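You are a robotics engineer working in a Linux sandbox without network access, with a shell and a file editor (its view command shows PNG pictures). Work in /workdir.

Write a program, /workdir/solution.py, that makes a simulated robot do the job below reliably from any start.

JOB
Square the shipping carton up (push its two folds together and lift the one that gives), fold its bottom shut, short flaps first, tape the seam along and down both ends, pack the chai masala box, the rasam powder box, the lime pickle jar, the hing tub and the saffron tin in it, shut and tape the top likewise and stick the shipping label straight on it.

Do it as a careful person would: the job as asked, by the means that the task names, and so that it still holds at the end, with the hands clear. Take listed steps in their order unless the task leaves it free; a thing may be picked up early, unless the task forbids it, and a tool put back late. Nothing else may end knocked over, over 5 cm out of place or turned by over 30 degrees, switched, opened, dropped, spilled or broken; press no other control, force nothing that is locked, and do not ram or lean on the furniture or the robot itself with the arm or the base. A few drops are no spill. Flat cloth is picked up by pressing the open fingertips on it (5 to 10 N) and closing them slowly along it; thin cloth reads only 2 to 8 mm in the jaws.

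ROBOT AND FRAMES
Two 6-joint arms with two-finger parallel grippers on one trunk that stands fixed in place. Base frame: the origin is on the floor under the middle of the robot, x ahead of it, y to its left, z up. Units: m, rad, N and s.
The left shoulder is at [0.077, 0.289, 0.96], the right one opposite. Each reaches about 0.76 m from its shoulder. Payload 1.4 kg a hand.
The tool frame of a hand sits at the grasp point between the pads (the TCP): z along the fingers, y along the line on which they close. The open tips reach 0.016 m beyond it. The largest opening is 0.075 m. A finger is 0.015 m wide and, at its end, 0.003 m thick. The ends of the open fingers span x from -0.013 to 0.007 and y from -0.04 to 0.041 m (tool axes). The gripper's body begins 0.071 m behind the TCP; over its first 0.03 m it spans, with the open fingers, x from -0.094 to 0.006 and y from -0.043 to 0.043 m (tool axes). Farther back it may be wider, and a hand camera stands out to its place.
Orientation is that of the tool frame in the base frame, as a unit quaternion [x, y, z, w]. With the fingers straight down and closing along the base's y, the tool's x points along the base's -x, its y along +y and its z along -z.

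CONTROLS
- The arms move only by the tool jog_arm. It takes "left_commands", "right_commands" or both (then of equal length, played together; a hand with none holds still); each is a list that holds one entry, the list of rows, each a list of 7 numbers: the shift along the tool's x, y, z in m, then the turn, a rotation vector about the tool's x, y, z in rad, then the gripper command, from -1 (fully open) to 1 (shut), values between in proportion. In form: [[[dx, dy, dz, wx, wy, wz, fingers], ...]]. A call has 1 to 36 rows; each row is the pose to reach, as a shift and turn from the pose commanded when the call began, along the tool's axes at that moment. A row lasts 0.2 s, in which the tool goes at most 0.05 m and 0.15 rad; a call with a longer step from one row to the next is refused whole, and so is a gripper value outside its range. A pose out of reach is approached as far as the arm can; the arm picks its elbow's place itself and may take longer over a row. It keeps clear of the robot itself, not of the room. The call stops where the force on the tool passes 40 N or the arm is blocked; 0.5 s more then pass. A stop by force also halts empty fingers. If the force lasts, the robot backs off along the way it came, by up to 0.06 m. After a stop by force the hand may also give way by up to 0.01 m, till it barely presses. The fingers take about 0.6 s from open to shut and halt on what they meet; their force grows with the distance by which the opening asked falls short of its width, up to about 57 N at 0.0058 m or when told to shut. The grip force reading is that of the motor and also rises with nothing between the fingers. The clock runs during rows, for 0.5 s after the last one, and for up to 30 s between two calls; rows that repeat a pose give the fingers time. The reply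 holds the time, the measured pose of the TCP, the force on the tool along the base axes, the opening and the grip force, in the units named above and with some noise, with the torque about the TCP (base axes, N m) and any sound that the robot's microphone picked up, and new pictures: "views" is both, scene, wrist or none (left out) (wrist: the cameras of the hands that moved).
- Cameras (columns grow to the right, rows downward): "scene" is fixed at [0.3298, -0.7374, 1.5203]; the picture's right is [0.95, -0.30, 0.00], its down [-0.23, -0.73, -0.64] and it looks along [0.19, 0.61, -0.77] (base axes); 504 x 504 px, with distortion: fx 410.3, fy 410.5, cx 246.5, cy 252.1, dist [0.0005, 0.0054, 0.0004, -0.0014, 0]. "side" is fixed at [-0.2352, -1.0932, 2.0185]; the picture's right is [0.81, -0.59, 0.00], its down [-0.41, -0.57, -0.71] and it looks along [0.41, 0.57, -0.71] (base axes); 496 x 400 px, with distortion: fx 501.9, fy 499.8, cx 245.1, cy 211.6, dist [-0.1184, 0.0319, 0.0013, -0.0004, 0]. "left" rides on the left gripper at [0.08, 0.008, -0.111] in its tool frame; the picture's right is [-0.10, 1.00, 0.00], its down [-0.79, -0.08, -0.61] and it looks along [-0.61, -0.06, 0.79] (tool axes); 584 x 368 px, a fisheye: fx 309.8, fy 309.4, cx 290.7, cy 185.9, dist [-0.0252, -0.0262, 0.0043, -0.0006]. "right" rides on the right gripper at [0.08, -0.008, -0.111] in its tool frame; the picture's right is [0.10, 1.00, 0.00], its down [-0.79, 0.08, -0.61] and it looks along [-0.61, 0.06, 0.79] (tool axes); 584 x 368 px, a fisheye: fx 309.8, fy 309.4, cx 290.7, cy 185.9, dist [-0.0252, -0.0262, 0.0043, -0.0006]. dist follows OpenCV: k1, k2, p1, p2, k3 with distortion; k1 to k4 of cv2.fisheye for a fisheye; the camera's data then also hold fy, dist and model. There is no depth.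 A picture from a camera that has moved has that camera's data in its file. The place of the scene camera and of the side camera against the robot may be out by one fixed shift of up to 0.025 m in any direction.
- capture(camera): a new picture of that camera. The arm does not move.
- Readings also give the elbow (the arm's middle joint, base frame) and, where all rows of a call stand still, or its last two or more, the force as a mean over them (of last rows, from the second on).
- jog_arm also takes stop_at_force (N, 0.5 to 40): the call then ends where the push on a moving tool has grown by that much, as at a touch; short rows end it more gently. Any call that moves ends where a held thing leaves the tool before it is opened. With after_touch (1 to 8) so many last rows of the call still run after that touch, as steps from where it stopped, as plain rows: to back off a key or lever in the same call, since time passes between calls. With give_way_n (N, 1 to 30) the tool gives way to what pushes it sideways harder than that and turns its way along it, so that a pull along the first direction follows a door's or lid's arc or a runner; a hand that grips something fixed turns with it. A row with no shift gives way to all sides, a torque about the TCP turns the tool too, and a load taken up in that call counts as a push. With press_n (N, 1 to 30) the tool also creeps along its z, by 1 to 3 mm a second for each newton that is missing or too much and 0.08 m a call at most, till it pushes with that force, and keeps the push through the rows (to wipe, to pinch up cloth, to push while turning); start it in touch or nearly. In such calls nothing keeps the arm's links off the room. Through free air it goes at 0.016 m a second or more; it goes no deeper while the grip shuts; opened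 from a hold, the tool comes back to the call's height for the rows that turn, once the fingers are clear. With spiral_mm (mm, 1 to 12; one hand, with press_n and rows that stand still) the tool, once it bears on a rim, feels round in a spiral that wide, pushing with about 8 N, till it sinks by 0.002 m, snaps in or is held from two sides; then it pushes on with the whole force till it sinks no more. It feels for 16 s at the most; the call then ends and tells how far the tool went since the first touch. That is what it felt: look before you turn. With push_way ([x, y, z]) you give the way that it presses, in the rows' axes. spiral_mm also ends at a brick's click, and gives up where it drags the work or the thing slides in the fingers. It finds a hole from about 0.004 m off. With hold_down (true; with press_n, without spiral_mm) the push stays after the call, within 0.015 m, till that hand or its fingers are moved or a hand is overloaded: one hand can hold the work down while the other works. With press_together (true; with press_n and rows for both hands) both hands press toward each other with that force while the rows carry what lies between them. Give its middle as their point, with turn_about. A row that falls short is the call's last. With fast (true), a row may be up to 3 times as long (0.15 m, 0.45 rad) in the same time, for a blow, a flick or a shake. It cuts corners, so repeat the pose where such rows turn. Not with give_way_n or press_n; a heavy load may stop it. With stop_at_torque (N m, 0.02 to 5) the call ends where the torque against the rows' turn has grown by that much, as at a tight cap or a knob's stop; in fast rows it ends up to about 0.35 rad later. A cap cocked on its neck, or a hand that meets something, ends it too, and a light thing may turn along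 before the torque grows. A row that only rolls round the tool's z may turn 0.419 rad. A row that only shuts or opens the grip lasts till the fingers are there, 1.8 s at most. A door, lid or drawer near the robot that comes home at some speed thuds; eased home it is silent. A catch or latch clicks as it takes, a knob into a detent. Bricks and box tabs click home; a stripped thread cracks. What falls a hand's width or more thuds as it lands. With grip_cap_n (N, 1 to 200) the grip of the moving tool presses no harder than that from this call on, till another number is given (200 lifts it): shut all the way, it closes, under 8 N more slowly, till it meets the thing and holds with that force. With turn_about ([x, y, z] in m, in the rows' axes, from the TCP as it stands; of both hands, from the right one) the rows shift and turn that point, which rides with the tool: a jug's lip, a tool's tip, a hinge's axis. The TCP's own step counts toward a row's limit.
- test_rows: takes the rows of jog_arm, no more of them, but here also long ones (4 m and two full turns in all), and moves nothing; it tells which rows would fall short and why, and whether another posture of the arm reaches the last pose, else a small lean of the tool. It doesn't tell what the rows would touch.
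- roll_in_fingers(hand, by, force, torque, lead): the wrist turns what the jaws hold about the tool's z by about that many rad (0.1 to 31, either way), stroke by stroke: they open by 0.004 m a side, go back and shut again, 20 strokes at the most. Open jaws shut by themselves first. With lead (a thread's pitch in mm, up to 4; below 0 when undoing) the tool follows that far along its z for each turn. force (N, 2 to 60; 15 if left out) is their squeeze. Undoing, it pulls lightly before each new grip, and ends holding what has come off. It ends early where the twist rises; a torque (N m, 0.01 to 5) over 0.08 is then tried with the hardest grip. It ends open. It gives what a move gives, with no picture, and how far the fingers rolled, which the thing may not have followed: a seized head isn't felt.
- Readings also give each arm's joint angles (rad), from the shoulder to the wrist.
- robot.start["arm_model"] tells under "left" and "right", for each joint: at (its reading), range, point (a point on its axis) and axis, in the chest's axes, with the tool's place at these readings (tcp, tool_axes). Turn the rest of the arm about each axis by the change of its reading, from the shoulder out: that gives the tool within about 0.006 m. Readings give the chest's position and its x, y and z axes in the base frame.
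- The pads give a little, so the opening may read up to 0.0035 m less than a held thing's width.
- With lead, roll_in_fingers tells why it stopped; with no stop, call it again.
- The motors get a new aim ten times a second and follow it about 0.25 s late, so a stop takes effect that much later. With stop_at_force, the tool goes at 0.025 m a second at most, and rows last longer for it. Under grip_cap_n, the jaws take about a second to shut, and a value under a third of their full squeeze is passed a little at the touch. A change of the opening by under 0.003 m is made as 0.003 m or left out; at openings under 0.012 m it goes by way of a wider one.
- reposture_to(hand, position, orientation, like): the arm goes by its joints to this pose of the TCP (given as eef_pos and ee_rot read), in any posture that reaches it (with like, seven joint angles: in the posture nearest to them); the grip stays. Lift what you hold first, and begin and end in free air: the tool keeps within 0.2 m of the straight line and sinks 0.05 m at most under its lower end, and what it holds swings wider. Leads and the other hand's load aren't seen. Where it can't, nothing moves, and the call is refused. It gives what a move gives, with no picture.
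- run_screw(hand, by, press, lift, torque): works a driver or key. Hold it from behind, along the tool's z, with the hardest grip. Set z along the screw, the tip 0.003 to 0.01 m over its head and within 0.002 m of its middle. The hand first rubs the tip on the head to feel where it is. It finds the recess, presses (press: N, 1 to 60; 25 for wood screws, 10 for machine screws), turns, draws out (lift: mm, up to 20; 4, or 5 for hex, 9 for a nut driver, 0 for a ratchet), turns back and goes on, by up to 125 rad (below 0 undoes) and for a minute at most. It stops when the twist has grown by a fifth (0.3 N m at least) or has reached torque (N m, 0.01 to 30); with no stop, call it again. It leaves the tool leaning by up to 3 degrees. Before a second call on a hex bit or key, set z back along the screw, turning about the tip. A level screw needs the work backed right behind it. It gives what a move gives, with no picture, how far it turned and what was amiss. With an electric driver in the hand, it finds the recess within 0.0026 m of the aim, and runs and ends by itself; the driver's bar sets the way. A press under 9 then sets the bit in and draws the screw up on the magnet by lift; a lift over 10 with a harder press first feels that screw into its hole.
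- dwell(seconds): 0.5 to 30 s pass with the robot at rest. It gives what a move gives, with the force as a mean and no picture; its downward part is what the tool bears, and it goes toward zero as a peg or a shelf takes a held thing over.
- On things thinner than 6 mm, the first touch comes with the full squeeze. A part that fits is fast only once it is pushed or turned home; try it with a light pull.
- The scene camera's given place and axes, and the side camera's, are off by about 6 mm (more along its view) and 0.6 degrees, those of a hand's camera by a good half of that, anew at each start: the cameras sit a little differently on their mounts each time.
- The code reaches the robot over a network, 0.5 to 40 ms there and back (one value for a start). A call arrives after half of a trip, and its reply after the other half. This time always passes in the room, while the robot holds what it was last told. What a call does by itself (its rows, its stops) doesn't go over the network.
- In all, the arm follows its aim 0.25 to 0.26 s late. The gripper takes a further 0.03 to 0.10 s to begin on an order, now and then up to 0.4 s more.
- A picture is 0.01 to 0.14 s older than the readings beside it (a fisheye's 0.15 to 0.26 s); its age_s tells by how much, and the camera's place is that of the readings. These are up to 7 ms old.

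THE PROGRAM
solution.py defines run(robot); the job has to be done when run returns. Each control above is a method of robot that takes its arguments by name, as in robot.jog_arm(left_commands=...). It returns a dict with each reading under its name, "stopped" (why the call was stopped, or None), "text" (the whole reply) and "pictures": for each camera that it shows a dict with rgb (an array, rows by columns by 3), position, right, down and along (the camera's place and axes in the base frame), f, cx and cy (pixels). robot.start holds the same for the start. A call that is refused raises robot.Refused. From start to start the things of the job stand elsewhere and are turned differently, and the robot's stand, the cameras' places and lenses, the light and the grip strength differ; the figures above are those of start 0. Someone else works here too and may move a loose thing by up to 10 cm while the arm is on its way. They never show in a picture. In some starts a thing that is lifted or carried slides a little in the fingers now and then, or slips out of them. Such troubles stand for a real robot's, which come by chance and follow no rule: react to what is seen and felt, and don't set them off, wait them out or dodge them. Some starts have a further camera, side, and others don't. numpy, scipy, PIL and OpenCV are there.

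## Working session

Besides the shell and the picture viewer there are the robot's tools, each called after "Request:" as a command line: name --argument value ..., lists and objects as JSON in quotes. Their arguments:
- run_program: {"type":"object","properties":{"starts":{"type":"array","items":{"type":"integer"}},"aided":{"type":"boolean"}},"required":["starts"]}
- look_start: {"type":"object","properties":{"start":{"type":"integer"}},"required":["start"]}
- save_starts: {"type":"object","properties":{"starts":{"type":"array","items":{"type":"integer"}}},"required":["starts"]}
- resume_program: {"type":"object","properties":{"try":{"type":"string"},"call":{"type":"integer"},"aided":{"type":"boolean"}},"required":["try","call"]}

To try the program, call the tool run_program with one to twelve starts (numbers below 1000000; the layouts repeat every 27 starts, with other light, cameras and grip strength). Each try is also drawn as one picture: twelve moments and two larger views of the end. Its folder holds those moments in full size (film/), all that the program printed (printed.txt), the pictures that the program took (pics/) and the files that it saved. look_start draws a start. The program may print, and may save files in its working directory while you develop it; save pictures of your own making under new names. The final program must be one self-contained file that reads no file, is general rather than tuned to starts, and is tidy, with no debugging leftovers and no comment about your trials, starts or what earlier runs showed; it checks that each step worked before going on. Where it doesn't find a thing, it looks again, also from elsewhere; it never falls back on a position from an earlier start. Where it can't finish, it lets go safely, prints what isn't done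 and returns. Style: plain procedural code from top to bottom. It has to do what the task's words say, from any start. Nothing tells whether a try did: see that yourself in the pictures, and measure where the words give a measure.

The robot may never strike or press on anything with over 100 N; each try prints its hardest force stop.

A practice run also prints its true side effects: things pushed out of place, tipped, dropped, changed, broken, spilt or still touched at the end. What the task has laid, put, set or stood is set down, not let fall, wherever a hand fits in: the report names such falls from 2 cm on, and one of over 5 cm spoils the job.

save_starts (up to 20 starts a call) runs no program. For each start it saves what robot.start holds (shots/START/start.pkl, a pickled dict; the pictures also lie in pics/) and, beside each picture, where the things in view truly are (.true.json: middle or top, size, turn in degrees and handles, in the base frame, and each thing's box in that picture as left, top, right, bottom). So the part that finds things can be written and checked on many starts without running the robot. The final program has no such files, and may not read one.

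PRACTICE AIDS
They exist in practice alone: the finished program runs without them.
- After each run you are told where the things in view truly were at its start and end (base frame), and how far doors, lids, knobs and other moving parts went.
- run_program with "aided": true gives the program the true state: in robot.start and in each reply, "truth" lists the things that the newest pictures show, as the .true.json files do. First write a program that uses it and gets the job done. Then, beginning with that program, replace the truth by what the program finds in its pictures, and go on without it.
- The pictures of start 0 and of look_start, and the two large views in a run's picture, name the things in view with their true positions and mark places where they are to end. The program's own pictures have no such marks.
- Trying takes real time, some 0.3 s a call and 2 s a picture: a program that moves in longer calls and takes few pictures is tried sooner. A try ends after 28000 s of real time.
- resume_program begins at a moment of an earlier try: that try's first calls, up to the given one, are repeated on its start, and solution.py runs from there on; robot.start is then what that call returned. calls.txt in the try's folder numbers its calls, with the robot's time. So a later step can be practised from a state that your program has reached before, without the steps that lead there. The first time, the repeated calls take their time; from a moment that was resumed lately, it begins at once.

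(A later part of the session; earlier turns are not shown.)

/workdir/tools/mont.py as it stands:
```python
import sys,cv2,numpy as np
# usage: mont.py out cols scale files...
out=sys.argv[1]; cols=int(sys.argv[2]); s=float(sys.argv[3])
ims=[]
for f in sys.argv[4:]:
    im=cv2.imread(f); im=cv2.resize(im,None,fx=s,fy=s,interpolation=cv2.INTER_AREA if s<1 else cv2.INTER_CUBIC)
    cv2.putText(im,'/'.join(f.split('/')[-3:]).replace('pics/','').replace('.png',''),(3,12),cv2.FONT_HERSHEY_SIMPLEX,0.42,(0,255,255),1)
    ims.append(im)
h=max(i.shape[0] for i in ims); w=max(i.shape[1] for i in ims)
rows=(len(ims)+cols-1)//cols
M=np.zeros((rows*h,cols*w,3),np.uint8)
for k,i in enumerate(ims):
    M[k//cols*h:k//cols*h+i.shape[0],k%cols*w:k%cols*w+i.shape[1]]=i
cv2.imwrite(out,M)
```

```bash
mkdir -p /workdir/dev && cd /workdir && cat > dev/base.py <<'E'
import math
import numpy as np
import cv2
from scipy.spatial.transform import Rotation as Rot

np.set_printoptions(precision=4, suppress=True, linewidth=160)
X, Y, Z = np.eye(3)
deg = math.radians


def V(*a):
    return np.array(a, float)


def unit(v):
    v = np.asarray(v, float)
    return v / np.linalg.norm(v)


def rot(axis, angle):
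    return Rot.from_rotvec(unit(axis) * angle).as_matrix()


def rotvec(R):
    return Rot.from_matrix(R).as_rotvec()


def frame(z, y=None, x=None):
    z = unit(z)
    if y is None:
        y = np.cross(z, x)
    y = unit(y - z * (z @ y))
    return np.column_stack([np.cross(y, z), y, z])


DOWN = frame(-Z, Y)
LIM = np.array([[-2.583, 3.019], [-1.535, 2.059], [0.035, 3.054], [-1.535, 1.535], [0.035, 3.106], [-2.059, 2.059]])


def ik(hand, p, R):
    s = 1.0 if hand == 'right' else -1.0
    w = p + R @ V(-0.044, 0, -0.1663) - V(0.06, -0.3 * s, 0.96)
    a = math.atan2(w[1], w[0])
    L = rot(Z, -a) @ R
    yaw = math.asin(max(-1, min(1, L[1, 2])))
    pitch = math.atan2(-L[2, 2], L[0, 2])
    if pitch < -math.pi / 2:
        pitch += 2 * math.pi
    M = (rot(Y, pitch) @ rot(Z, yaw)).T @ L
    roll = math.atan2(M[2, 1], M[1, 1])
    r = math.hypot(w[0], w[1]) - 0.02 - 0.074 * math.cos(pitch)
    h = w[2] + 0.074 * math.sin(pitch)
    l1, l2, d = 0.264, 0.25224, math.hypot(r, h)
    c = (d * d - l1 * l1 - l2 * l2) / (2 * l1 * l2)
    e = math.acos(max(-1, min(1, c)))
    q2 = math.atan2(r, h) - math.atan2(l2 * math.sin(e), l1 + l2 * math.cos(e))
    q3 = e + 0.24017
    q4 = pitch - q2 - (q3 - math.pi / 2)
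    q = V(s * a, q2, q3, q4, math.pi / 2 - s * yaw, s * roll)
    margin = min((q - LIM[:, 0]).min(), (LIM[:, 1] - q).min(), e if c < 1 else (l1 + l2 - d) * 10)
    return q, margin


class Rig:
    pass


G = Rig()


def begin(robot):
    G.robot = robot
    G.cmd, G.grip, G.n = {}, {}, 0
    take(robot.start)
    for h in ('left', 'right'):
        G.cmd[h] = pose(h)
        G.grip[h] = -1.0


def take(r):
    G.r = r
    return r


def pose(h):
    return np.array(G.r[h + '_eef_pos'], float), Rot.from_quat(G.r[h + '_ee_rot']).as_matrix()


def path(h, ways, step=0.04, turn=0.13):
    p0, R0 = G.cmd[h]
    out = []
    for w in ways:
        p, R = np.asarray(w[0], float), w[1]
        rv = rotvec(R0.T @ R)
        n = max(1, math.ceil(np.linalg.norm(p - p0) / step), math.ceil(np.linalg.norm(rv) / turn))
        for i in range(1, n + 1):
            out.append((p0 + (p - p0) * i / n, R0 @ Rot.from_rotvec(rv * i / n).as_matrix(), w[2] if len(w) > 2 else G.grip[h]))
        p0, R0 = p, R
    return out


def rows(h, pts):
    p0, R0 = G.cmd[h]
    return [[*map(float, R0.T @ (p - p0)), *map(float, rotvec(R0.T @ R)), float(g)] for p, R, g in pts]


def play(paths, **kw):
    n = max(len(v) for v in paths.values())
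    paths = {h: v + [v[-1]] * (n - len(v)) for h, v in paths.items()}
    views = kw.pop('views', None)
    for i in range(0, n, 36):
        a = {h + '_commands': [rows(h, v[i:i + 36])] for h, v in paths.items()}
        if views and i + 36 >= n:
            a['views'] = views
        r = take(G.robot.jog_arm(**a, **kw))
        G.n += 1
        for h, v in paths.items():
            p, R, g = v[i:i + 36][-1]
            G.cmd[h], G.grip[h] = (p, R), g
        if r['stopped']:
            print('   stopped:', r['stopped'])
            for h in paths:
                G.cmd[h] = pose(h)
            break
    return r


def move(h, p=None, R=None, g=None, step=0.04, turn=0.13, **kw):
    p = G.cmd[h][0] if p is None else p
    R = G.cmd[h][1] if R is None else R
    return play({h: path(h, [(p, R, G.grip[h] if g is None else g)], step, turn)}, **kw)


def report(h, tag=''):
    p, R = pose(h)
    print(tag, h, 'n', G.n, 't', G.r['t'], 'p', p, 'err', (p - G.cmd[h][0]) * 1000, 'rot err', np.degrees(rotvec(R @ G.cmd[h][1].T)).round(1),
          'F', G.r[h + '_force'], 'w', G.r[h + '_width'], G.r[h + '_grasp_force'])


def snap(cam):
    G.n += 1
    return take(G.robot.capture(camera=cam))['pictures'][cam]
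E
python3 - <<'E'
import sys; sys.path.insert(0,'dev')
from base import *
import pickle
d=pickle.load(open('shots/0/start.pkl','rb')); G.r=d
for h in ['left','right']:
    print(ik(h,*pose(h)), d[h+'_joint angles'])
E
cat > solution.py <<'E'
import sys, os, time
print(os.getcwd(), os.listdir('.'), __file__ if '__file__' in globals() else None)
sys.path.insert(0, '/workdir/dev')
from base import *
def run(robot):
    begin(robot)
    print([a for a in dir(robot) if not a.startswith('_')])
    t=time.time()
    R=frame(V(1,0,-0.1),Y)
    print(ik('right',V(0.62,-0.25,0.95),R))
    R2=frame(V(1,0,-1.0),Y)
    r=move('right',V(0.45,-0.2,1.0),R2); print(r['text']); report('right'); print(time.time()-t)
    snap('right'); print(time.time()-t)
    R3=frame(V(1,0,-1.6),Y)
    r=move('right',V(0.66,-0.2,0.92),R3,views='both'); print(r['text']); report('right'); print(time.time()-t)
    r=move('right',V(0.45,-0.3,0.95),DOWN); report('right')
    r=move('right',V(0.45,-0.58,0.90),DOWN); report('right'); snap('right')
    r=move('right',V(0.55,-0.58,0.90),frame(V(0.5,0,-1),Y)); report('right'); snap('right')
    r=move('right',V(0.52,-0.5,0.84),rot(Z,-1.3)@DOWN); report('right'); snap('right')
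    r=move('right',V(0.56,-0.5,0.82),rot(Z,-1.3)@frame(V(0.2,0,-1),Y)); report('right'); snap('right'); snap('scene'); snap('side')
    print(time.time()-t)
E
```

```text
(array([0.556 , 0.3034, 1.4438, 1.3915, 1.5585, 0.5501]), np.float64(0.14351725114959835)) [0.555, 0.302, 0.0, 1.445, 1.389, 1.559, 0.55]
(array([0.7265, 0.1947, 1.586 , 1.3551, 1.5732, 0.7125]), np.float64(0.17988822093080525)) [0.726, 0.195, 0.0, 1.585, 1.356, 1.573, 0.712]
```

Request:
run_program --starts '[0]' --aided true

```text
start 0: the program ran to its end; ended at 13 s after 14 calls; force stops 0; side effects: none; picture: runs/003_start0/film.png
truly, at the start (base frame, m): chai masala box middle [0.561, 0.283, 0.777], turned 122.0 degrees; shipping carton inside top [0.483, -0.155, 0.828], turned -90.0 degrees; rasam powder box middle [0.375, 0.162, 0.777], turned 132.0 degrees; lime pickle jar middle [0.527, 0.02, 0.775], turned 150.0 degrees; hing tub middle [0.449, 0.174, 0.771], turned 6.0 degrees; saffron tin middle [0.573, 0.16, 0.758], turned -131.0 degrees; shipping label middle [0.653, 0.09, 0.815], turned -90.0 degrees; shipping carton left bottom flap middle [0.438, -0.12, 0.749], turned to 0.0 degrees (shut 90.0, open 0.0); shipping carton front bottom flap middle [0.434, -0.155, 0.742], turned to 0.0 degrees (shut 90.0, open 0.0); shipping carton left wall middle [0.528, -0.12, 0.749], turned to 2.0 degrees (shut 90.0, open 0.0); shipping carton back bottom flap middle [0.434, -0.325, 0.752], turned to 0.0 degrees (shut 90.0, open 0.0); shipping carton right bottom flap middle [0.438, -0.36, 0.745], turned to -0.0 degrees (shut 90.0, open 0.0); label feeder middle [0.679, 0.09, 0.777], turned -90.0 degrees; shipping carton left top flap middle [0.618, -0.12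, 0.749], turned to 0.0 degrees (shut 90.0, open 0.0); shipping carton back wall middle [0.528, -0.325, 0.752], turned to 178.0 degrees (shut 90.0, open 0.0); shipping carton front top flap middle [0.622, -0.155, 0.742], turned to 0.0 degrees (shut 90.0, open 0.0)
truly, at the end (base frame, m): chai masala box middle [0.561, 0.283, 0.777], turned 122.0 degrees; shipping carton inside top [0.483, -0.155, 0.828], turned -90.0 degrees; rasam powder box middle [0.375, 0.162, 0.777], turned 132.0 degrees; lime pickle jar middle [0.527, 0.02, 0.775], turned 150.0 degrees; hing tub middle [0.449, 0.174, 0.771], turned 6.0 degrees; saffron tin middle [0.573, 0.16, 0.758], turned -131.0 degrees; shipping label middle [0.653, 0.09, 0.815], turned -90.0 degrees; red tape gun middle [0.537, -0.576, 0.769], turned 10.0 degrees; shipping carton back wall middle [0.528, -0.325, 0.752], turned to 178.0 degrees (shut 90.0, open 0.0); shipping carton right bottom flap middle [0.438, -0.36, 0.745], turned to -0.0 degrees (shut 90.0, open 0.0); shipping carton back top flap middle [0.622, -0.325, 0.752], turned to 0.0 degrees (shut 90.0, open 0.0); shipping carton back bottom flap middle [0.434, -0.325, 0.752], turned to 0.0 degrees (shut 90.0, open 0.0); shipping carton left bottom flap middle [0.438, -0.12, 0.749], turned to 0.0 degrees (shut 90.0, open 0.0); shipping carton front top flap middle [0.622, -0.155, 0.742], turned to 0.0 degrees (shut 90.0, open 0.0); shipping carton front bottom flap middle [0.434, -0.155, 0.742], turned to 0.0 degrees (shut 90.0, open 0.0); shipping carton left wall middle [0.528, -0.12, 0.749], turned to 2.0 degrees (shut 90.0, open 0.0)
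truly, parts that move: shipping carton left bottom flap turns from 90 (shut) to 0 (open) degrees: 0 at the start, 0 to 0 on the way, 0 at the end; shipping carton front bottom flap turns from 90 (shut) to 0 (open) degrees: 0 at the start, 0 to 0 on the way, 0 at the end; shipping carton left wall turns from 90 (shut) to 0 (open) degrees: 2 at the start, 2 to 2 on the way, 2 at the end; shipping carton back bottom flap turns from 90 (shut) to 0 (open) degrees: 0 at the start, 0 to 0 on the way, 0 at the end; shipping carton right bottom flap turns from 90 (shut) to 0 (open) degrees: -0 at the start, -0 to -0 on the way, -0 at the end; shipping carton left top flap turns from 90 (shut) to 0 (open) degrees: 0 at the start, 0 to 0 on the way, 0 at the end; shipping carton back wall turns from 90 (shut) to 0 (open) degrees: 178 at the start, 178 to 178 on the way, 178 at the end; shipping carton front top flap turns from 90 (shut) to 0 (open) degrees: 0 at the start, 0 to 0 on the way, 0 at the end
[-0.01, 0.02, 0.0]
left_width: 0.0751
left_grasp_force: 0.1
left_joint angles: [0.555, 0.302, 0.0, 1.445, 1.389, 1.559, 0.55]
left_elbow: [0.144, 0.2481, 1.2121]
right_eef_pos: [0.4406, -0.1942, 0.9911]
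right_ee_rot: [0.006, 0.937, -0.001, 0.35]
right_force: [4.6, 2.4, 1.9]
right_wrist_torque: [0.06, 0.09, 0.03]
right_width: 0.0751
right_grasp_force: 0.1
right_joint angles: [0.335, 0.017, 0.0, 1.878, 0.56, 1.794, 0.267]
right_elbow: [0.0829, -0.292, 1.2239]
right joints allow a turn about the tool's z of: [1.745, -2.269]
chest position: [-0.0001, -0.0, 0.9601]
chest axes: [[1.0, 0.0, 0.0], [0.0, 1.0, 0.0], [0.0, 0.0, 1.0]]
 right n 1 t 1.8 p [ 0.4406 -0.1942  0.9911] err [-9.4  5.8 -8.9] rot err [ 0.2  4.  -0.7] F [4.6, 2.4, 1.9] w 0.0751 0.1
1.0199997425079346
2.065333604812622
t: 3.5
left_eef_pos: [0.3134, 0.1132, 0.9879]
left_ee_rot: [0.003, 1.0, -0.006, -0.002]
left_force: [0.4, 0.3, 0.1]
left_wrist_torque: [0.0, 0.01, 0.02]
left_width: 0.0751
left_grasp_force: 0.0
left_joint angles: [0.555, 0.302, 0.0, 1.445, 1.389, 1.559, 0.55]
left_elbow: [0.144, 0.2481, 1.2121]
right_eef_pos: [0.651, -0.1946, 0.9291]
right_ee_rot: [0.006, 0.953, -0.003, 0.304]
right_force: [-4.7, -0.4, -1.3]
right_wrist_torque: [0.0, -0.1, -0.09]
right_width: 0.0751
right_grasp_force: 0.0
right_joint angles: [0.197, 1.133, 0.0, 0.36, 1.042, 1.693, 0.171]
right_elbow: [0.3139, -0.2488, 1.072]
right hand out of reach, approached as far as the arm can: row 6 (row 6: the arm can't take that pose from this posture; short by 0.017 m and 0.017 rad)
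right joints allow a turn about the tool's z of: [1.92, -2.269]
chest position: [-0.0001, -0.0, 0.9601]
chest axes: [[1.0, 0.0, 0.0], [0.0, 1.0, 0.0], [0.0, 0.0, 1.0]]
 right n 3 t 3.5 p [ 0.651  -0.1946  0.9291] err [-9.   5.4  9.1] rot err [-0.1 -3.4 -0.8] F [-4.7, -0.4, -1.3] w 0.0751 0.0
4.262259483337402
 right n 4 t 5.3 p [ 0.443  -0.3006  0.9473] err [-7.  -0.6 -2.7] rot err [-0.8 -2.2 -0.8] F [5.9, 0.4, 1.5] w 0.0751 0.1
 right n 5 t 7.4 p [ 0.4374 -0.5802  0.9057] err [-12.6  -0.2   5.7] rot err [-1.6 -2.4 -1.4] F [-8.1, 5.0, -1.3] w 0.0751 0.0
 right n 7 t 8.8 p [ 0.5206 -0.581   0.8832] err [-29.4  -1.  -16.8] rot err [0.6 3.6 0. ] F [9.4, -6.1, 0.9] w 0.0751 0.1
 right n 9 t 11.7 p [ 0.5082 -0.505   0.8528] err [-11.8  -5.   12.8] rot err [-0.6 -3.3  1.2] F [-4.4, 1.2, 0.2] w 0.0751 0.0
 right n 11 t 12.7 p [ 0.5423 -0.4923  0.8324] err [-17.7   7.7  12.4] rot err [ 2.1 -0.9  1. ] F [-8.4, 2.8, -0.1] w 0.0751 0.1
14.660303592681885
```

```bash
cd /workdir && ls -R runs/003_start0; head -3 runs/003_start0/printed.txt; cat runs/003_start0/calls.txt | cut -c1-200; cd runs/003_start0; python3 ../../tools/mont.py ../../v/a.png 2 1.6 pics/*right.png; grep -h -o '{"name": "red tape gun[^}]*}' pics/*.true.json | head -3
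```

```text
runs/003_start0:
calls.txt
film
film.png
pics
printed.txt
solution.py

runs/003_start0/film:
00_0s.png
01_0s.png
02_4s.png
03_4s.png
04_4s.png
05_9s.png
06_9s.png
07_13s.png
08_13s.png
09_13s.png
10_13s.png
11_13s.png

runs/003_start0/pics:
000_left.json
000_left.png
000_right.json
000_right.png
000_scene.json
000_scene.png
000_side.json
000_side.png
002_right.json
002_right.png
003_right.json
003_right.png
003_scene.json
003_scene.png
006_right.json
006_right.png
009_right.json
009_right.png
011_right.json
011_right.png
013_right.json
013_right.png
014_scene.json
014_scene.png
015_side.json
015_side.png
/workdir/runs/003_start0 ['.link', 'solution.py', 'printed.txt', 'pics'] solution.py
['Refused', 'start']
(array([ 0.1247,  0.4976,  2.0759, -0.9023,  1.6949,  0.0125]), np.float64(0.6327308581980196))
1 1.8 s jog_arm
2 1.8 s capture
3 3.5 s jog_arm
4 5.3 s jog_arm
5 7.4 s jog_arm
6 7.5 s capture
7 8.8 s jog_arm
8 8.8 s capture
9 11.7 s jog_arm
10 11.7 s capture
11 12.7 s jog_arm
12 12.7 s capture
13 12.8 s capture
14 12.8 s capturegrep: pics/*.true.json: No such file or directory
```

View /workdir/v/a.png

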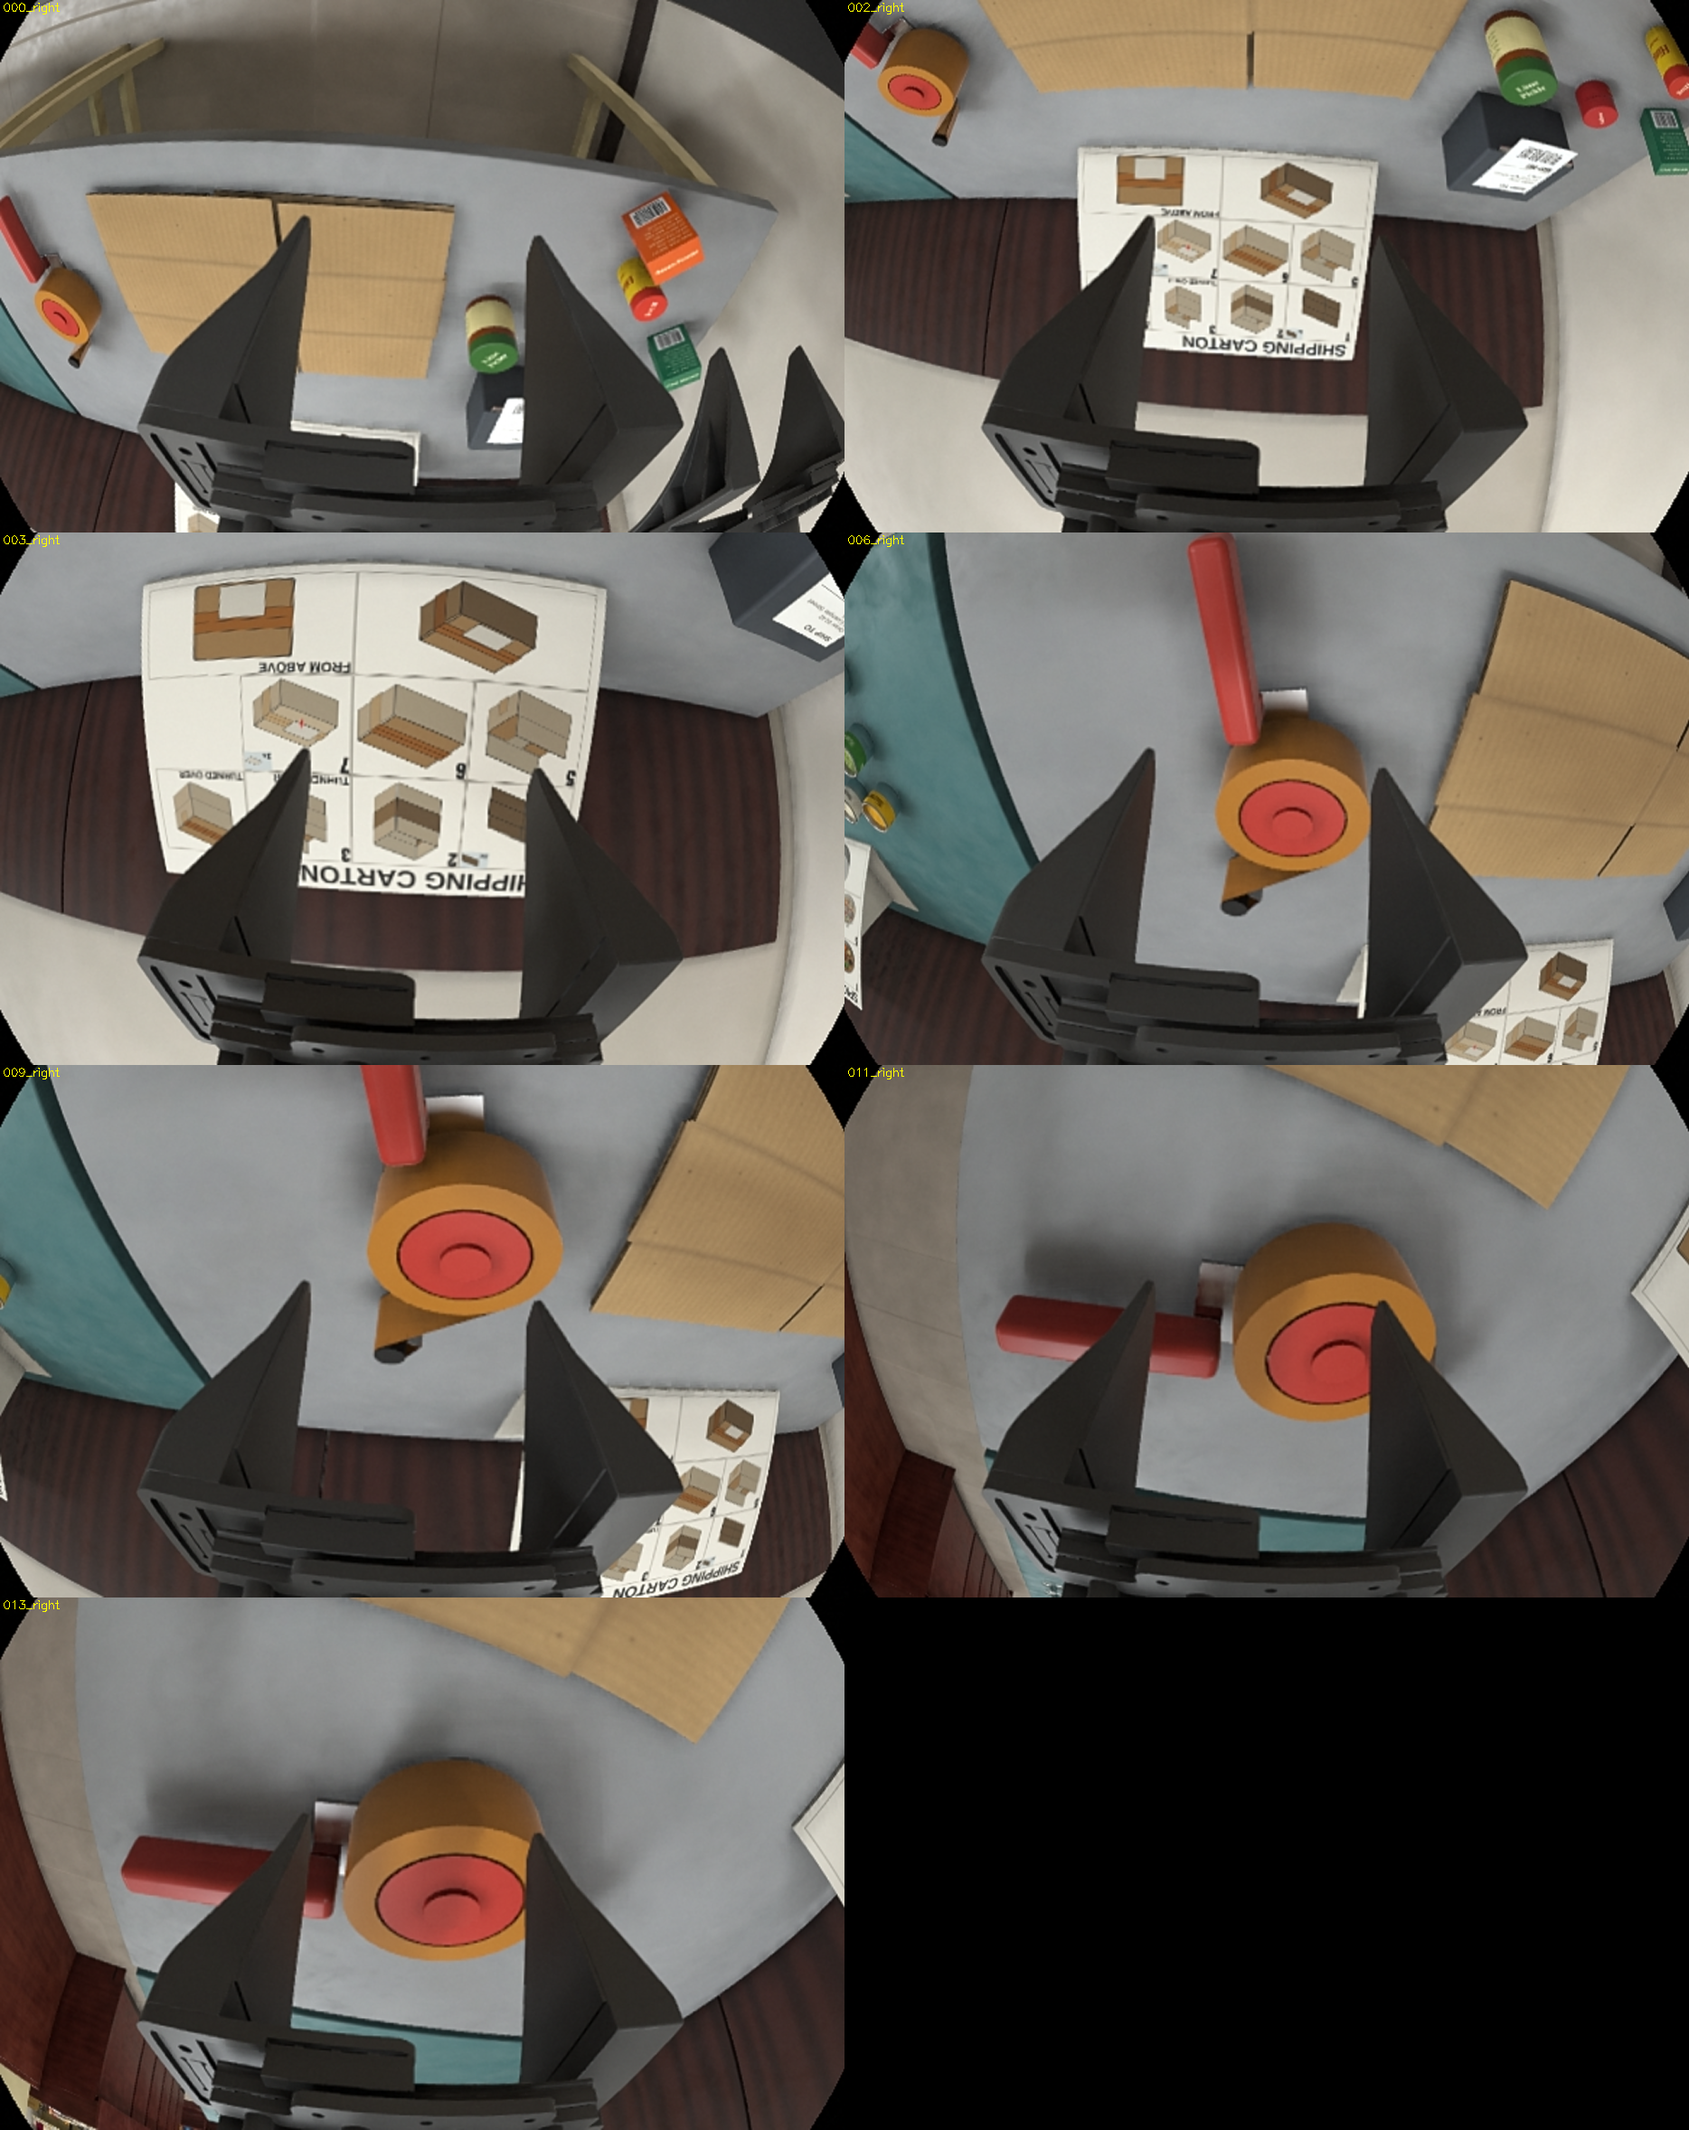

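```bash
cd /workdir && python3 - <<'E'
import cv2,numpy as np
a=cv2.imread('runs/003_start0/pics/003_right.png')[10:260,90:430][::-1,::-1]
a=cv2.resize(a,None,fx=4,fy=4,interpolation=cv2.INTER_CUBIC)
cv2.imwrite('v/a.png',a)
E
python3 -c "
import cv2; print(cv2.imread('runs/003_start0/film.png').shape, cv2.imread('runs/003_start0/film/11_13s.png').shape)"; grep -h -A0 -o '{"name": "red tape gun[^}]*}' shots/*/pics/*scene.true.json shots/*/pics/*side.true.json | sort -u | head -30
```

```text
(1000, 1280, 3) (400, 640, 3)
```

View /workdir/v/a.png

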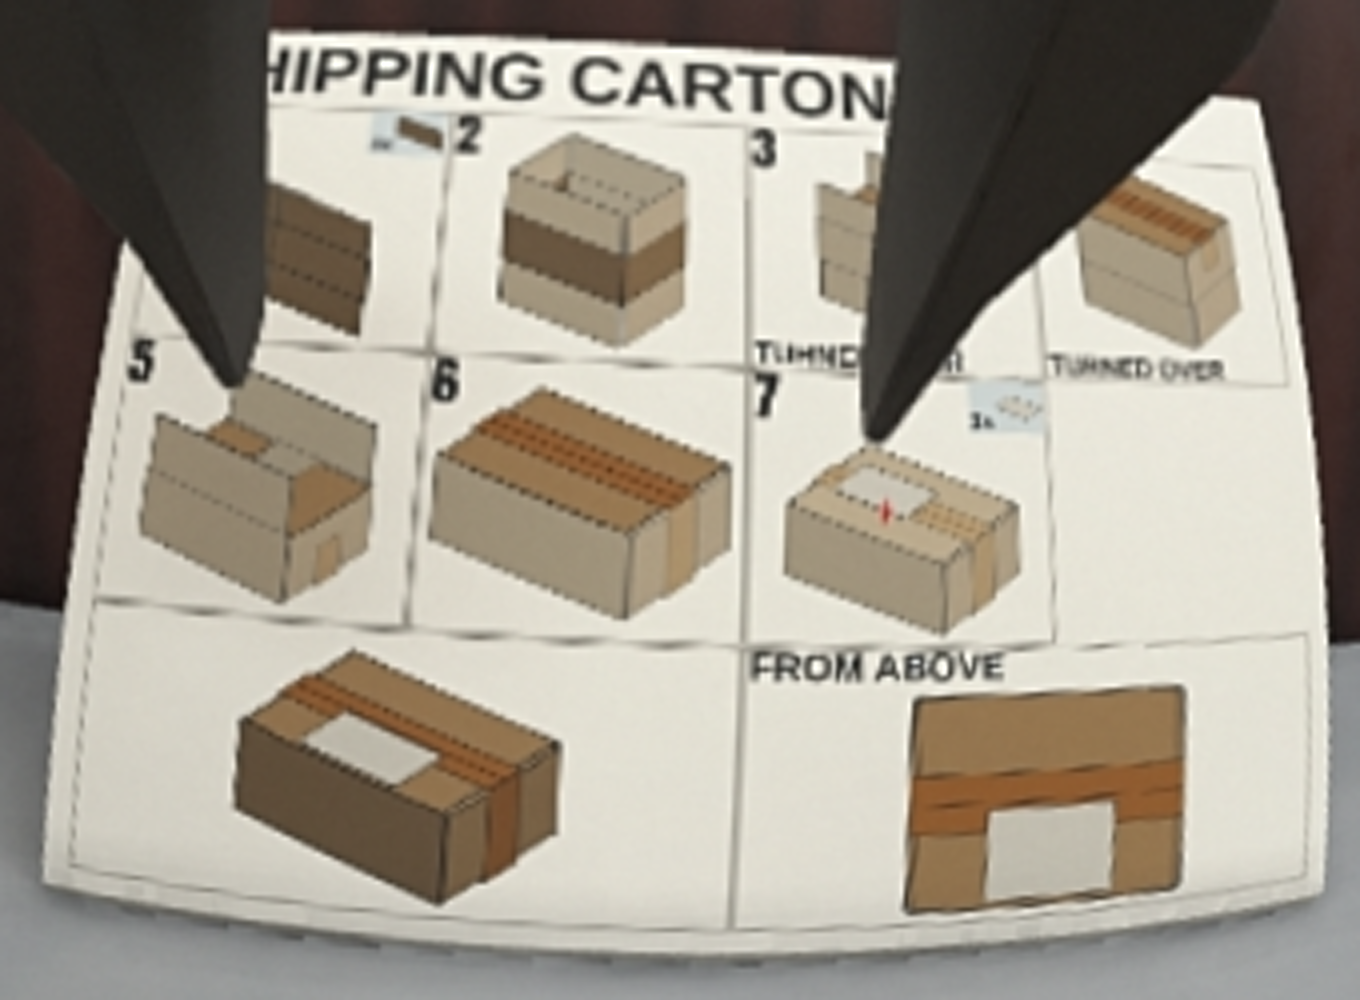

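View /workdir/runs/003_start0/film.png

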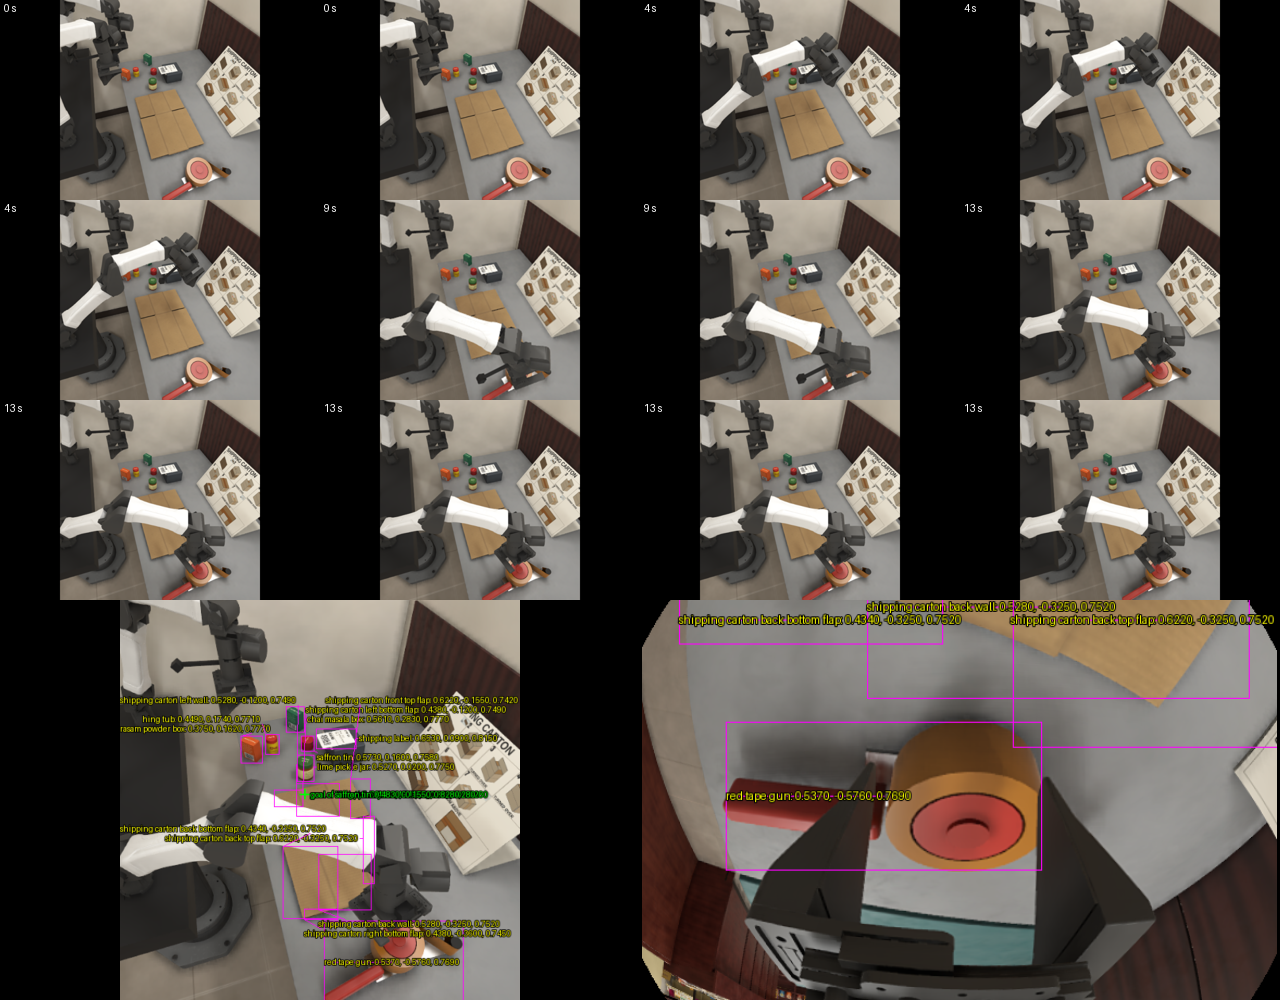

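```bash
cd /workdir && cat >> dev/base.py <<'E'


def fk(hand, q, jac=False):
    s = 1.0 if hand == 'right' else -1.0
    p, R = V(0.06, -0.3 * s, 0.96), np.eye(3)
    pts, axes = [], []
    for off, ax, a in ((V(0, 0, 0), s * Z, q[0]), (V(0.02, 0, 0), Y, q[1]), (V(0, 0, 0.264), Y, q[2] - math.pi / 2),
                       (V(0.245, 0, 0.06), Y, q[3]), (V(0.074, 0, 0), -s * Z, q[4] - math.pi / 2), (V(0, 0, 0), s * X, q[5])):
        p = p + R @ off
        pts.append(p)
        axes.append(R @ ax)
        R = R @ rot(ax, a)
    p, R = p + R @ V(0.1663, 0, -0.044), R @ np.column_stack([-Z, Y, X])
    if jac:
        return p, R, np.array([[*np.cross(a, p - o), *a] for o, a in zip(pts, axes)]).T
    return p, R


def joints(h):
    return ik(h, *pose(h))[0]
E
cat > solution.py <<'E'
import sys, os, time, pickle
sys.path.insert(0, '/workdir/dev')
from base import *
def run(robot):
    begin(robot)
    rng=np.random.default_rng(int(robot.start['left_eef_pos'][0]*1e4))
    log=[]
    q={h:joints(h) for h in ('left','right')}
    def rec(tag):
        log.append((tag,{k:v for k,v in G.r.items() if k not in('pictures',)},{h:G.cmd[h] for h in q}))
    rec('start')
    for k in range(45):
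        paths={}
        for h in q:
            s=1 if h=='left' else -1
            while True:
                sc=[0.3,0.3,0.1,0.03,0.3][k%5]
                qn=q[h]+rng.normal(size=6)*sc*V(0.6,.8,.8,1.2,1,1.5)
                p,R=fk(h,qn)
                qq,m=ik(h,p,R)
                if np.abs(qq-qn).max()<1e-3 and m>0.15 and 0.97<p[2]<1.25 and 0.3<p[0]<0.6 and 0.13<s*p[1]<0.36 and R[2,2]<0.3 and abs(qn[4]-1.57)<1.1: break
            n=int(max(np.abs(qn-q[h]).max()/0.07,1))+1
            paths[h]=[(*fk(h,q[h]+(qn-q[h])*i/n),-1.0) for i in range(1,n+1)]
            q[h]=qn
        r=play(paths); rec('move')
        if 'reach' in r['text'] or r['stopped']: print(k,r['text'])
        if k%3==0:
            take(robot.dwell(seconds=1.0)); rec('dwell')
    pickle.dump(log,open('log.pkl','wb'))
    print(G.r['text'])
E
```

```text
(no output)
```

Request:
run_program --starts '[0,1]'

```text
start 0: the program crashed; ended at 4 s after 3 calls; force stops 0; side effects: none; picture: runs/004_start0/film.png
truly, at the start (base frame, m): chai masala box middle [0.561, 0.283, 0.777], turned 122.0 degrees; shipping carton inside top [0.483, -0.155, 0.828], turned -90.0 degrees; rasam powder box middle [0.375, 0.162, 0.777], turned 132.0 degrees; lime pickle jar middle [0.527, 0.02, 0.775], turned 150.0 degrees; hing tub middle [0.449, 0.174, 0.771], turned 6.0 degrees; saffron tin middle [0.573, 0.16, 0.758], turned -131.0 degrees; shipping label middle [0.653, 0.09, 0.815], turned -90.0 degrees; shipping carton left bottom flap middle [0.438, -0.12, 0.749], turned to 0.0 degrees (shut 90.0, open 0.0); shipping carton front bottom flap middle [0.434, -0.155, 0.742], turned to 0.0 degrees (shut 90.0, open 0.0); shipping carton left wall middle [0.528, -0.12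, 0.749], turned to 2.0 degrees (shut 90.0, open 0.0); shipping carton back bottom flap middle [0.434, -0.325, 0.752], turned to 0.0 degrees (shut 90.0, open 0.0); shipping carton right bottom flap middle [0.438, -0.36, 0.745], turned to -0.0 degrees (shut 90.0, open 0.0); label feeder middle [0.679, 0.09, 0.777], turned -90.0 degrees; shipping carton left top flap middle [0.618, -0.12, 0.749], turned to 0.0 degrees (shut 90.0, open 0.0); shipping carton back wall middle [0.528, -0.325, 0.752], turned to 178.0 degrees (shut 90.0, open 0.0); shipping carton front top flap middle [0.622, -0.155, 0.742], turned to 0.0 degrees (shut 90.0, open 0.0)
truly, at the end (base frame, m): shipping carton middle [0.528, -0.155, 0.742], turned -90.0 degrees; chai masala box middle [0.561, 0.283, 0.777], turned 122.0 degrees; shipping carton inside top [0.483, -0.155, 0.828], turned -90.0 degrees; rasam powder box middle [0.375, 0.162, 0.777], turned 132.0 degrees; lime pickle jar middle [0.527, 0.02, 0.775], turned 150.0 degrees; hing tub middle [0.449, 0.174, 0.771], turned 6.0 degrees; saffron tin middle [0.573, 0.16, 0.758], turned -131.0 degrees; shipping label middle [0.653, 0.09, 0.815], turned -90.0 degrees; label feeder middle [0.679, 0.09, 0.777], turned -90.0 degrees; shipping carton left bottom flap middle [0.438, -0.12, 0.749], turned to 0.0 degrees (shut 90.0, open 0.0); shipping carton front bottom flap middle [0.434, -0.155, 0.742], turned to 0.0 degrees (shut 90.0, open 0.0)
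truly, parts that move: shipping carton left bottom flap turns from 90 (shut) to 0 (open) degrees: 0 at the start, 0 to 0 on the way, 0 at the end; shipping carton front bottom flap turns from 90 (shut) to 0 (open) degrees: 0 at the start, 0 to 0 on the way, 0 at the end; shipping carton left wall turns from 90 (shut) to 0 (open) degrees: 2 at the start, 2 to 2 on the way, 2 at the end; shipping carton back bottom flap turns from 90 (shut) to 0 (open) degrees: 0 at the start, 0 to 0 on the way, 0 at the end; shipping carton right bottom flap turns from 90 (shut) to 0 (open) degrees: -0 at the start, -0 to -0 on the way, -0 at the end; shipping carton left top flap turns from 90 (shut) to 0 (open) degrees: 0 at the start, 0 to 0 on the way, 0 at the end; shipping carton back wall turns from 90 (shut) to 0 (open) degrees: 178 at the start, 178 to 178 on the way, 178 at the end; shipping carton front top flap turns from 90 (shut) to 0 (open) degrees: 0 at the start, 0 to 0 on the way, 0 at the end
Traceback (most recent call last):
  File "solution.py", line 25, in run
    r=play(paths); rec('move')
  File "/workdir/dev/base.py", line 115, in play
    r = take(G.robot.jog_arm(**a, **kw))
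             ~~~~~~~~~~~~~~~^^^^^^^^^^^
Refused: row 1 steps farther than a row can; nothing moved

start 1: the program crashed; ended at 82 s after 47 calls; force stops 0; side effects: none; picture: runs/004_start1/film.png
truly, at the start (base frame, m): chai masala box middle [0.359, -0.049, 0.777], turned -123.0 degrees; shipping carton inside top [0.501, -0.173, 0.828], turned -92.0 degrees; rasam powder box middle [0.432, 0.228, 0.777], turned 178.0 degrees; lime pickle jar middle [0.512, 0.034, 0.775], turned 79.0 degrees; hing tub middle [0.434, 0.069, 0.771], turned 72.0 degrees; saffron tin middle [0.459, 0.151, 0.758], turned -93.0 degrees; shipping label middle [0.598, 0.054, 0.815], turned -99.0 degrees; shipping carton left bottom flap middle [0.457, -0.137, 0.749], turned to 0.0 degrees (shut 90.0, open 0.0); shipping carton front bottom flap middle [0.452, -0.172, 0.742], turned to 0.0 degrees (shut 90.0, open 0.0); shipping carton back bottom flap middle [0.446, -0.342, 0.752], turned to 0.0 degrees (shut 90.0, open 0.0); shipping carton left wall middle [0.547, -0.14, 0.749], turned to 2.0 degrees (shut 90.0, open 0.0); shipping carton right bottom flap middle [0.449, -0.377, 0.745], turned to -0.0 degrees (shut 90.0, open 0.0); shipping carton back wall middle [0.54, -0.345, 0.752], turned to 178.0 degrees (shut 90.0, open 0.0); label feeder middle [0.623, 0.05, 0.777], turned -99.0 degrees; shipping carton right wall middle [0.539, -0.38, 0.745], turned to 2.0 degrees (shut 90.0, open 0.0); shipping carton left top flap middle [0.637, -0.143, 0.749], turned to 0.0 degrees (shut 90.0, open 0.0)
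truly, at the end (base frame, m): chai masala box middle [0.359, -0.049, 0.777], turned -123.0 degrees; shipping carton inside top [0.501, -0.173, 0.828], turned -92.0 degrees; rasam powder box middle [0.432, 0.228, 0.777], turned 178.0 degrees; lime pickle jar middle [0.512, 0.034, 0.775], turned 79.0 degrees; hing tub middle [0.434, 0.069, 0.771], turned 72.0 degrees; saffron tin middle [0.459, 0.151, 0.758], turned -93.0 degrees; shipping label middle [0.598, 0.054, 0.815], turned -99.0 degrees; shipping carton back bottom flap middle [0.446, -0.342, 0.752], turned to 0.0 degrees (shut 90.0, open 0.0); shipping carton right bottom flap middle [0.449, -0.377, 0.745], turned to -0.0 degrees (shut 90.0, open 0.0); label feeder middle [0.623, 0.05, 0.777], turned -99.0 degrees; shipping carton front bottom flap middle [0.452, -0.172, 0.742], turned to 0.0 degrees (shut 90.0, open 0.0); shipping carton back wall middle [0.54, -0.345, 0.752], turned to 178.0 degrees (shut 90.0, open 0.0); shipping carton right wall middle [0.539, -0.38, 0.745], turned to 2.0 degrees (shut 90.0, open 0.0); shipping carton left bottom flap middle [0.457, -0.137, 0.749], turned to 0.0 degrees (shut 90.0, open 0.0); shipping carton left wall middle [0.547, -0.14, 0.749], turned to 2.0 degrees (shut 90.0, open 0.0); red tape gun middle [0.516, -0.582, 0.769], turned 21.0 degrees
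truly, parts that move: shipping carton left bottom flap turns from 90 (shut) to 0 (open) degrees: 0 at the start, 0 to 0 on the way, 0 at the end; shipping carton front bottom flap turns from 90 (shut) to 0 (open) degrees: 0 at the start, 0 to 0 on the way, 0 at the end; shipping carton back bottom flap turns from 90 (shut) to 0 (open) degrees: 0 at the start, 0 to 0 on the way, 0 at the end; shipping carton left wall turns from 90 (shut) to 0 (open) degrees: 2 at the start, 2 to 2 on the way, 2 at the end; shipping carton right bottom flap turns from 90 (shut) to 0 (open) degrees: -0 at the start, -0 to -0 on the way, -0 at the end; shipping carton back wall turns from 90 (shut) to 0 (open) degrees: 178 at the start, 178 to 178 on the way, 178 at the end; shipping carton right wall turns from 90 (shut) to 0 (open) degrees: 2 at the start, 2 to 2 on the way, 2 at the end; shipping carton left top flap turns from 90 (shut) to 0 (open) degrees: 0 at the start, 0 to 0 on the way, 0 at the end
Traceback (most recent call last):
  File "solution.py", line 25, in run
    r=play(paths); rec('move')
  File "/workdir/dev/base.py", line 115, in play
    r = take(G.robot.jog_arm(**a, **kw))
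             ~~~~~~~~~~~~~~~^^^^^^^^^^^
Refused: row 4 steps farther than a row can; nothing moved
```

```bash
cd /workdir && sed -i 's|n=int(max(np.abs(qn-q\[h\]).max()/0.07,1))+1|n=int(max(np.abs(qn-q[h]).sum()/0.09,1))+1|' solution.py
```

```text
(no output)
```

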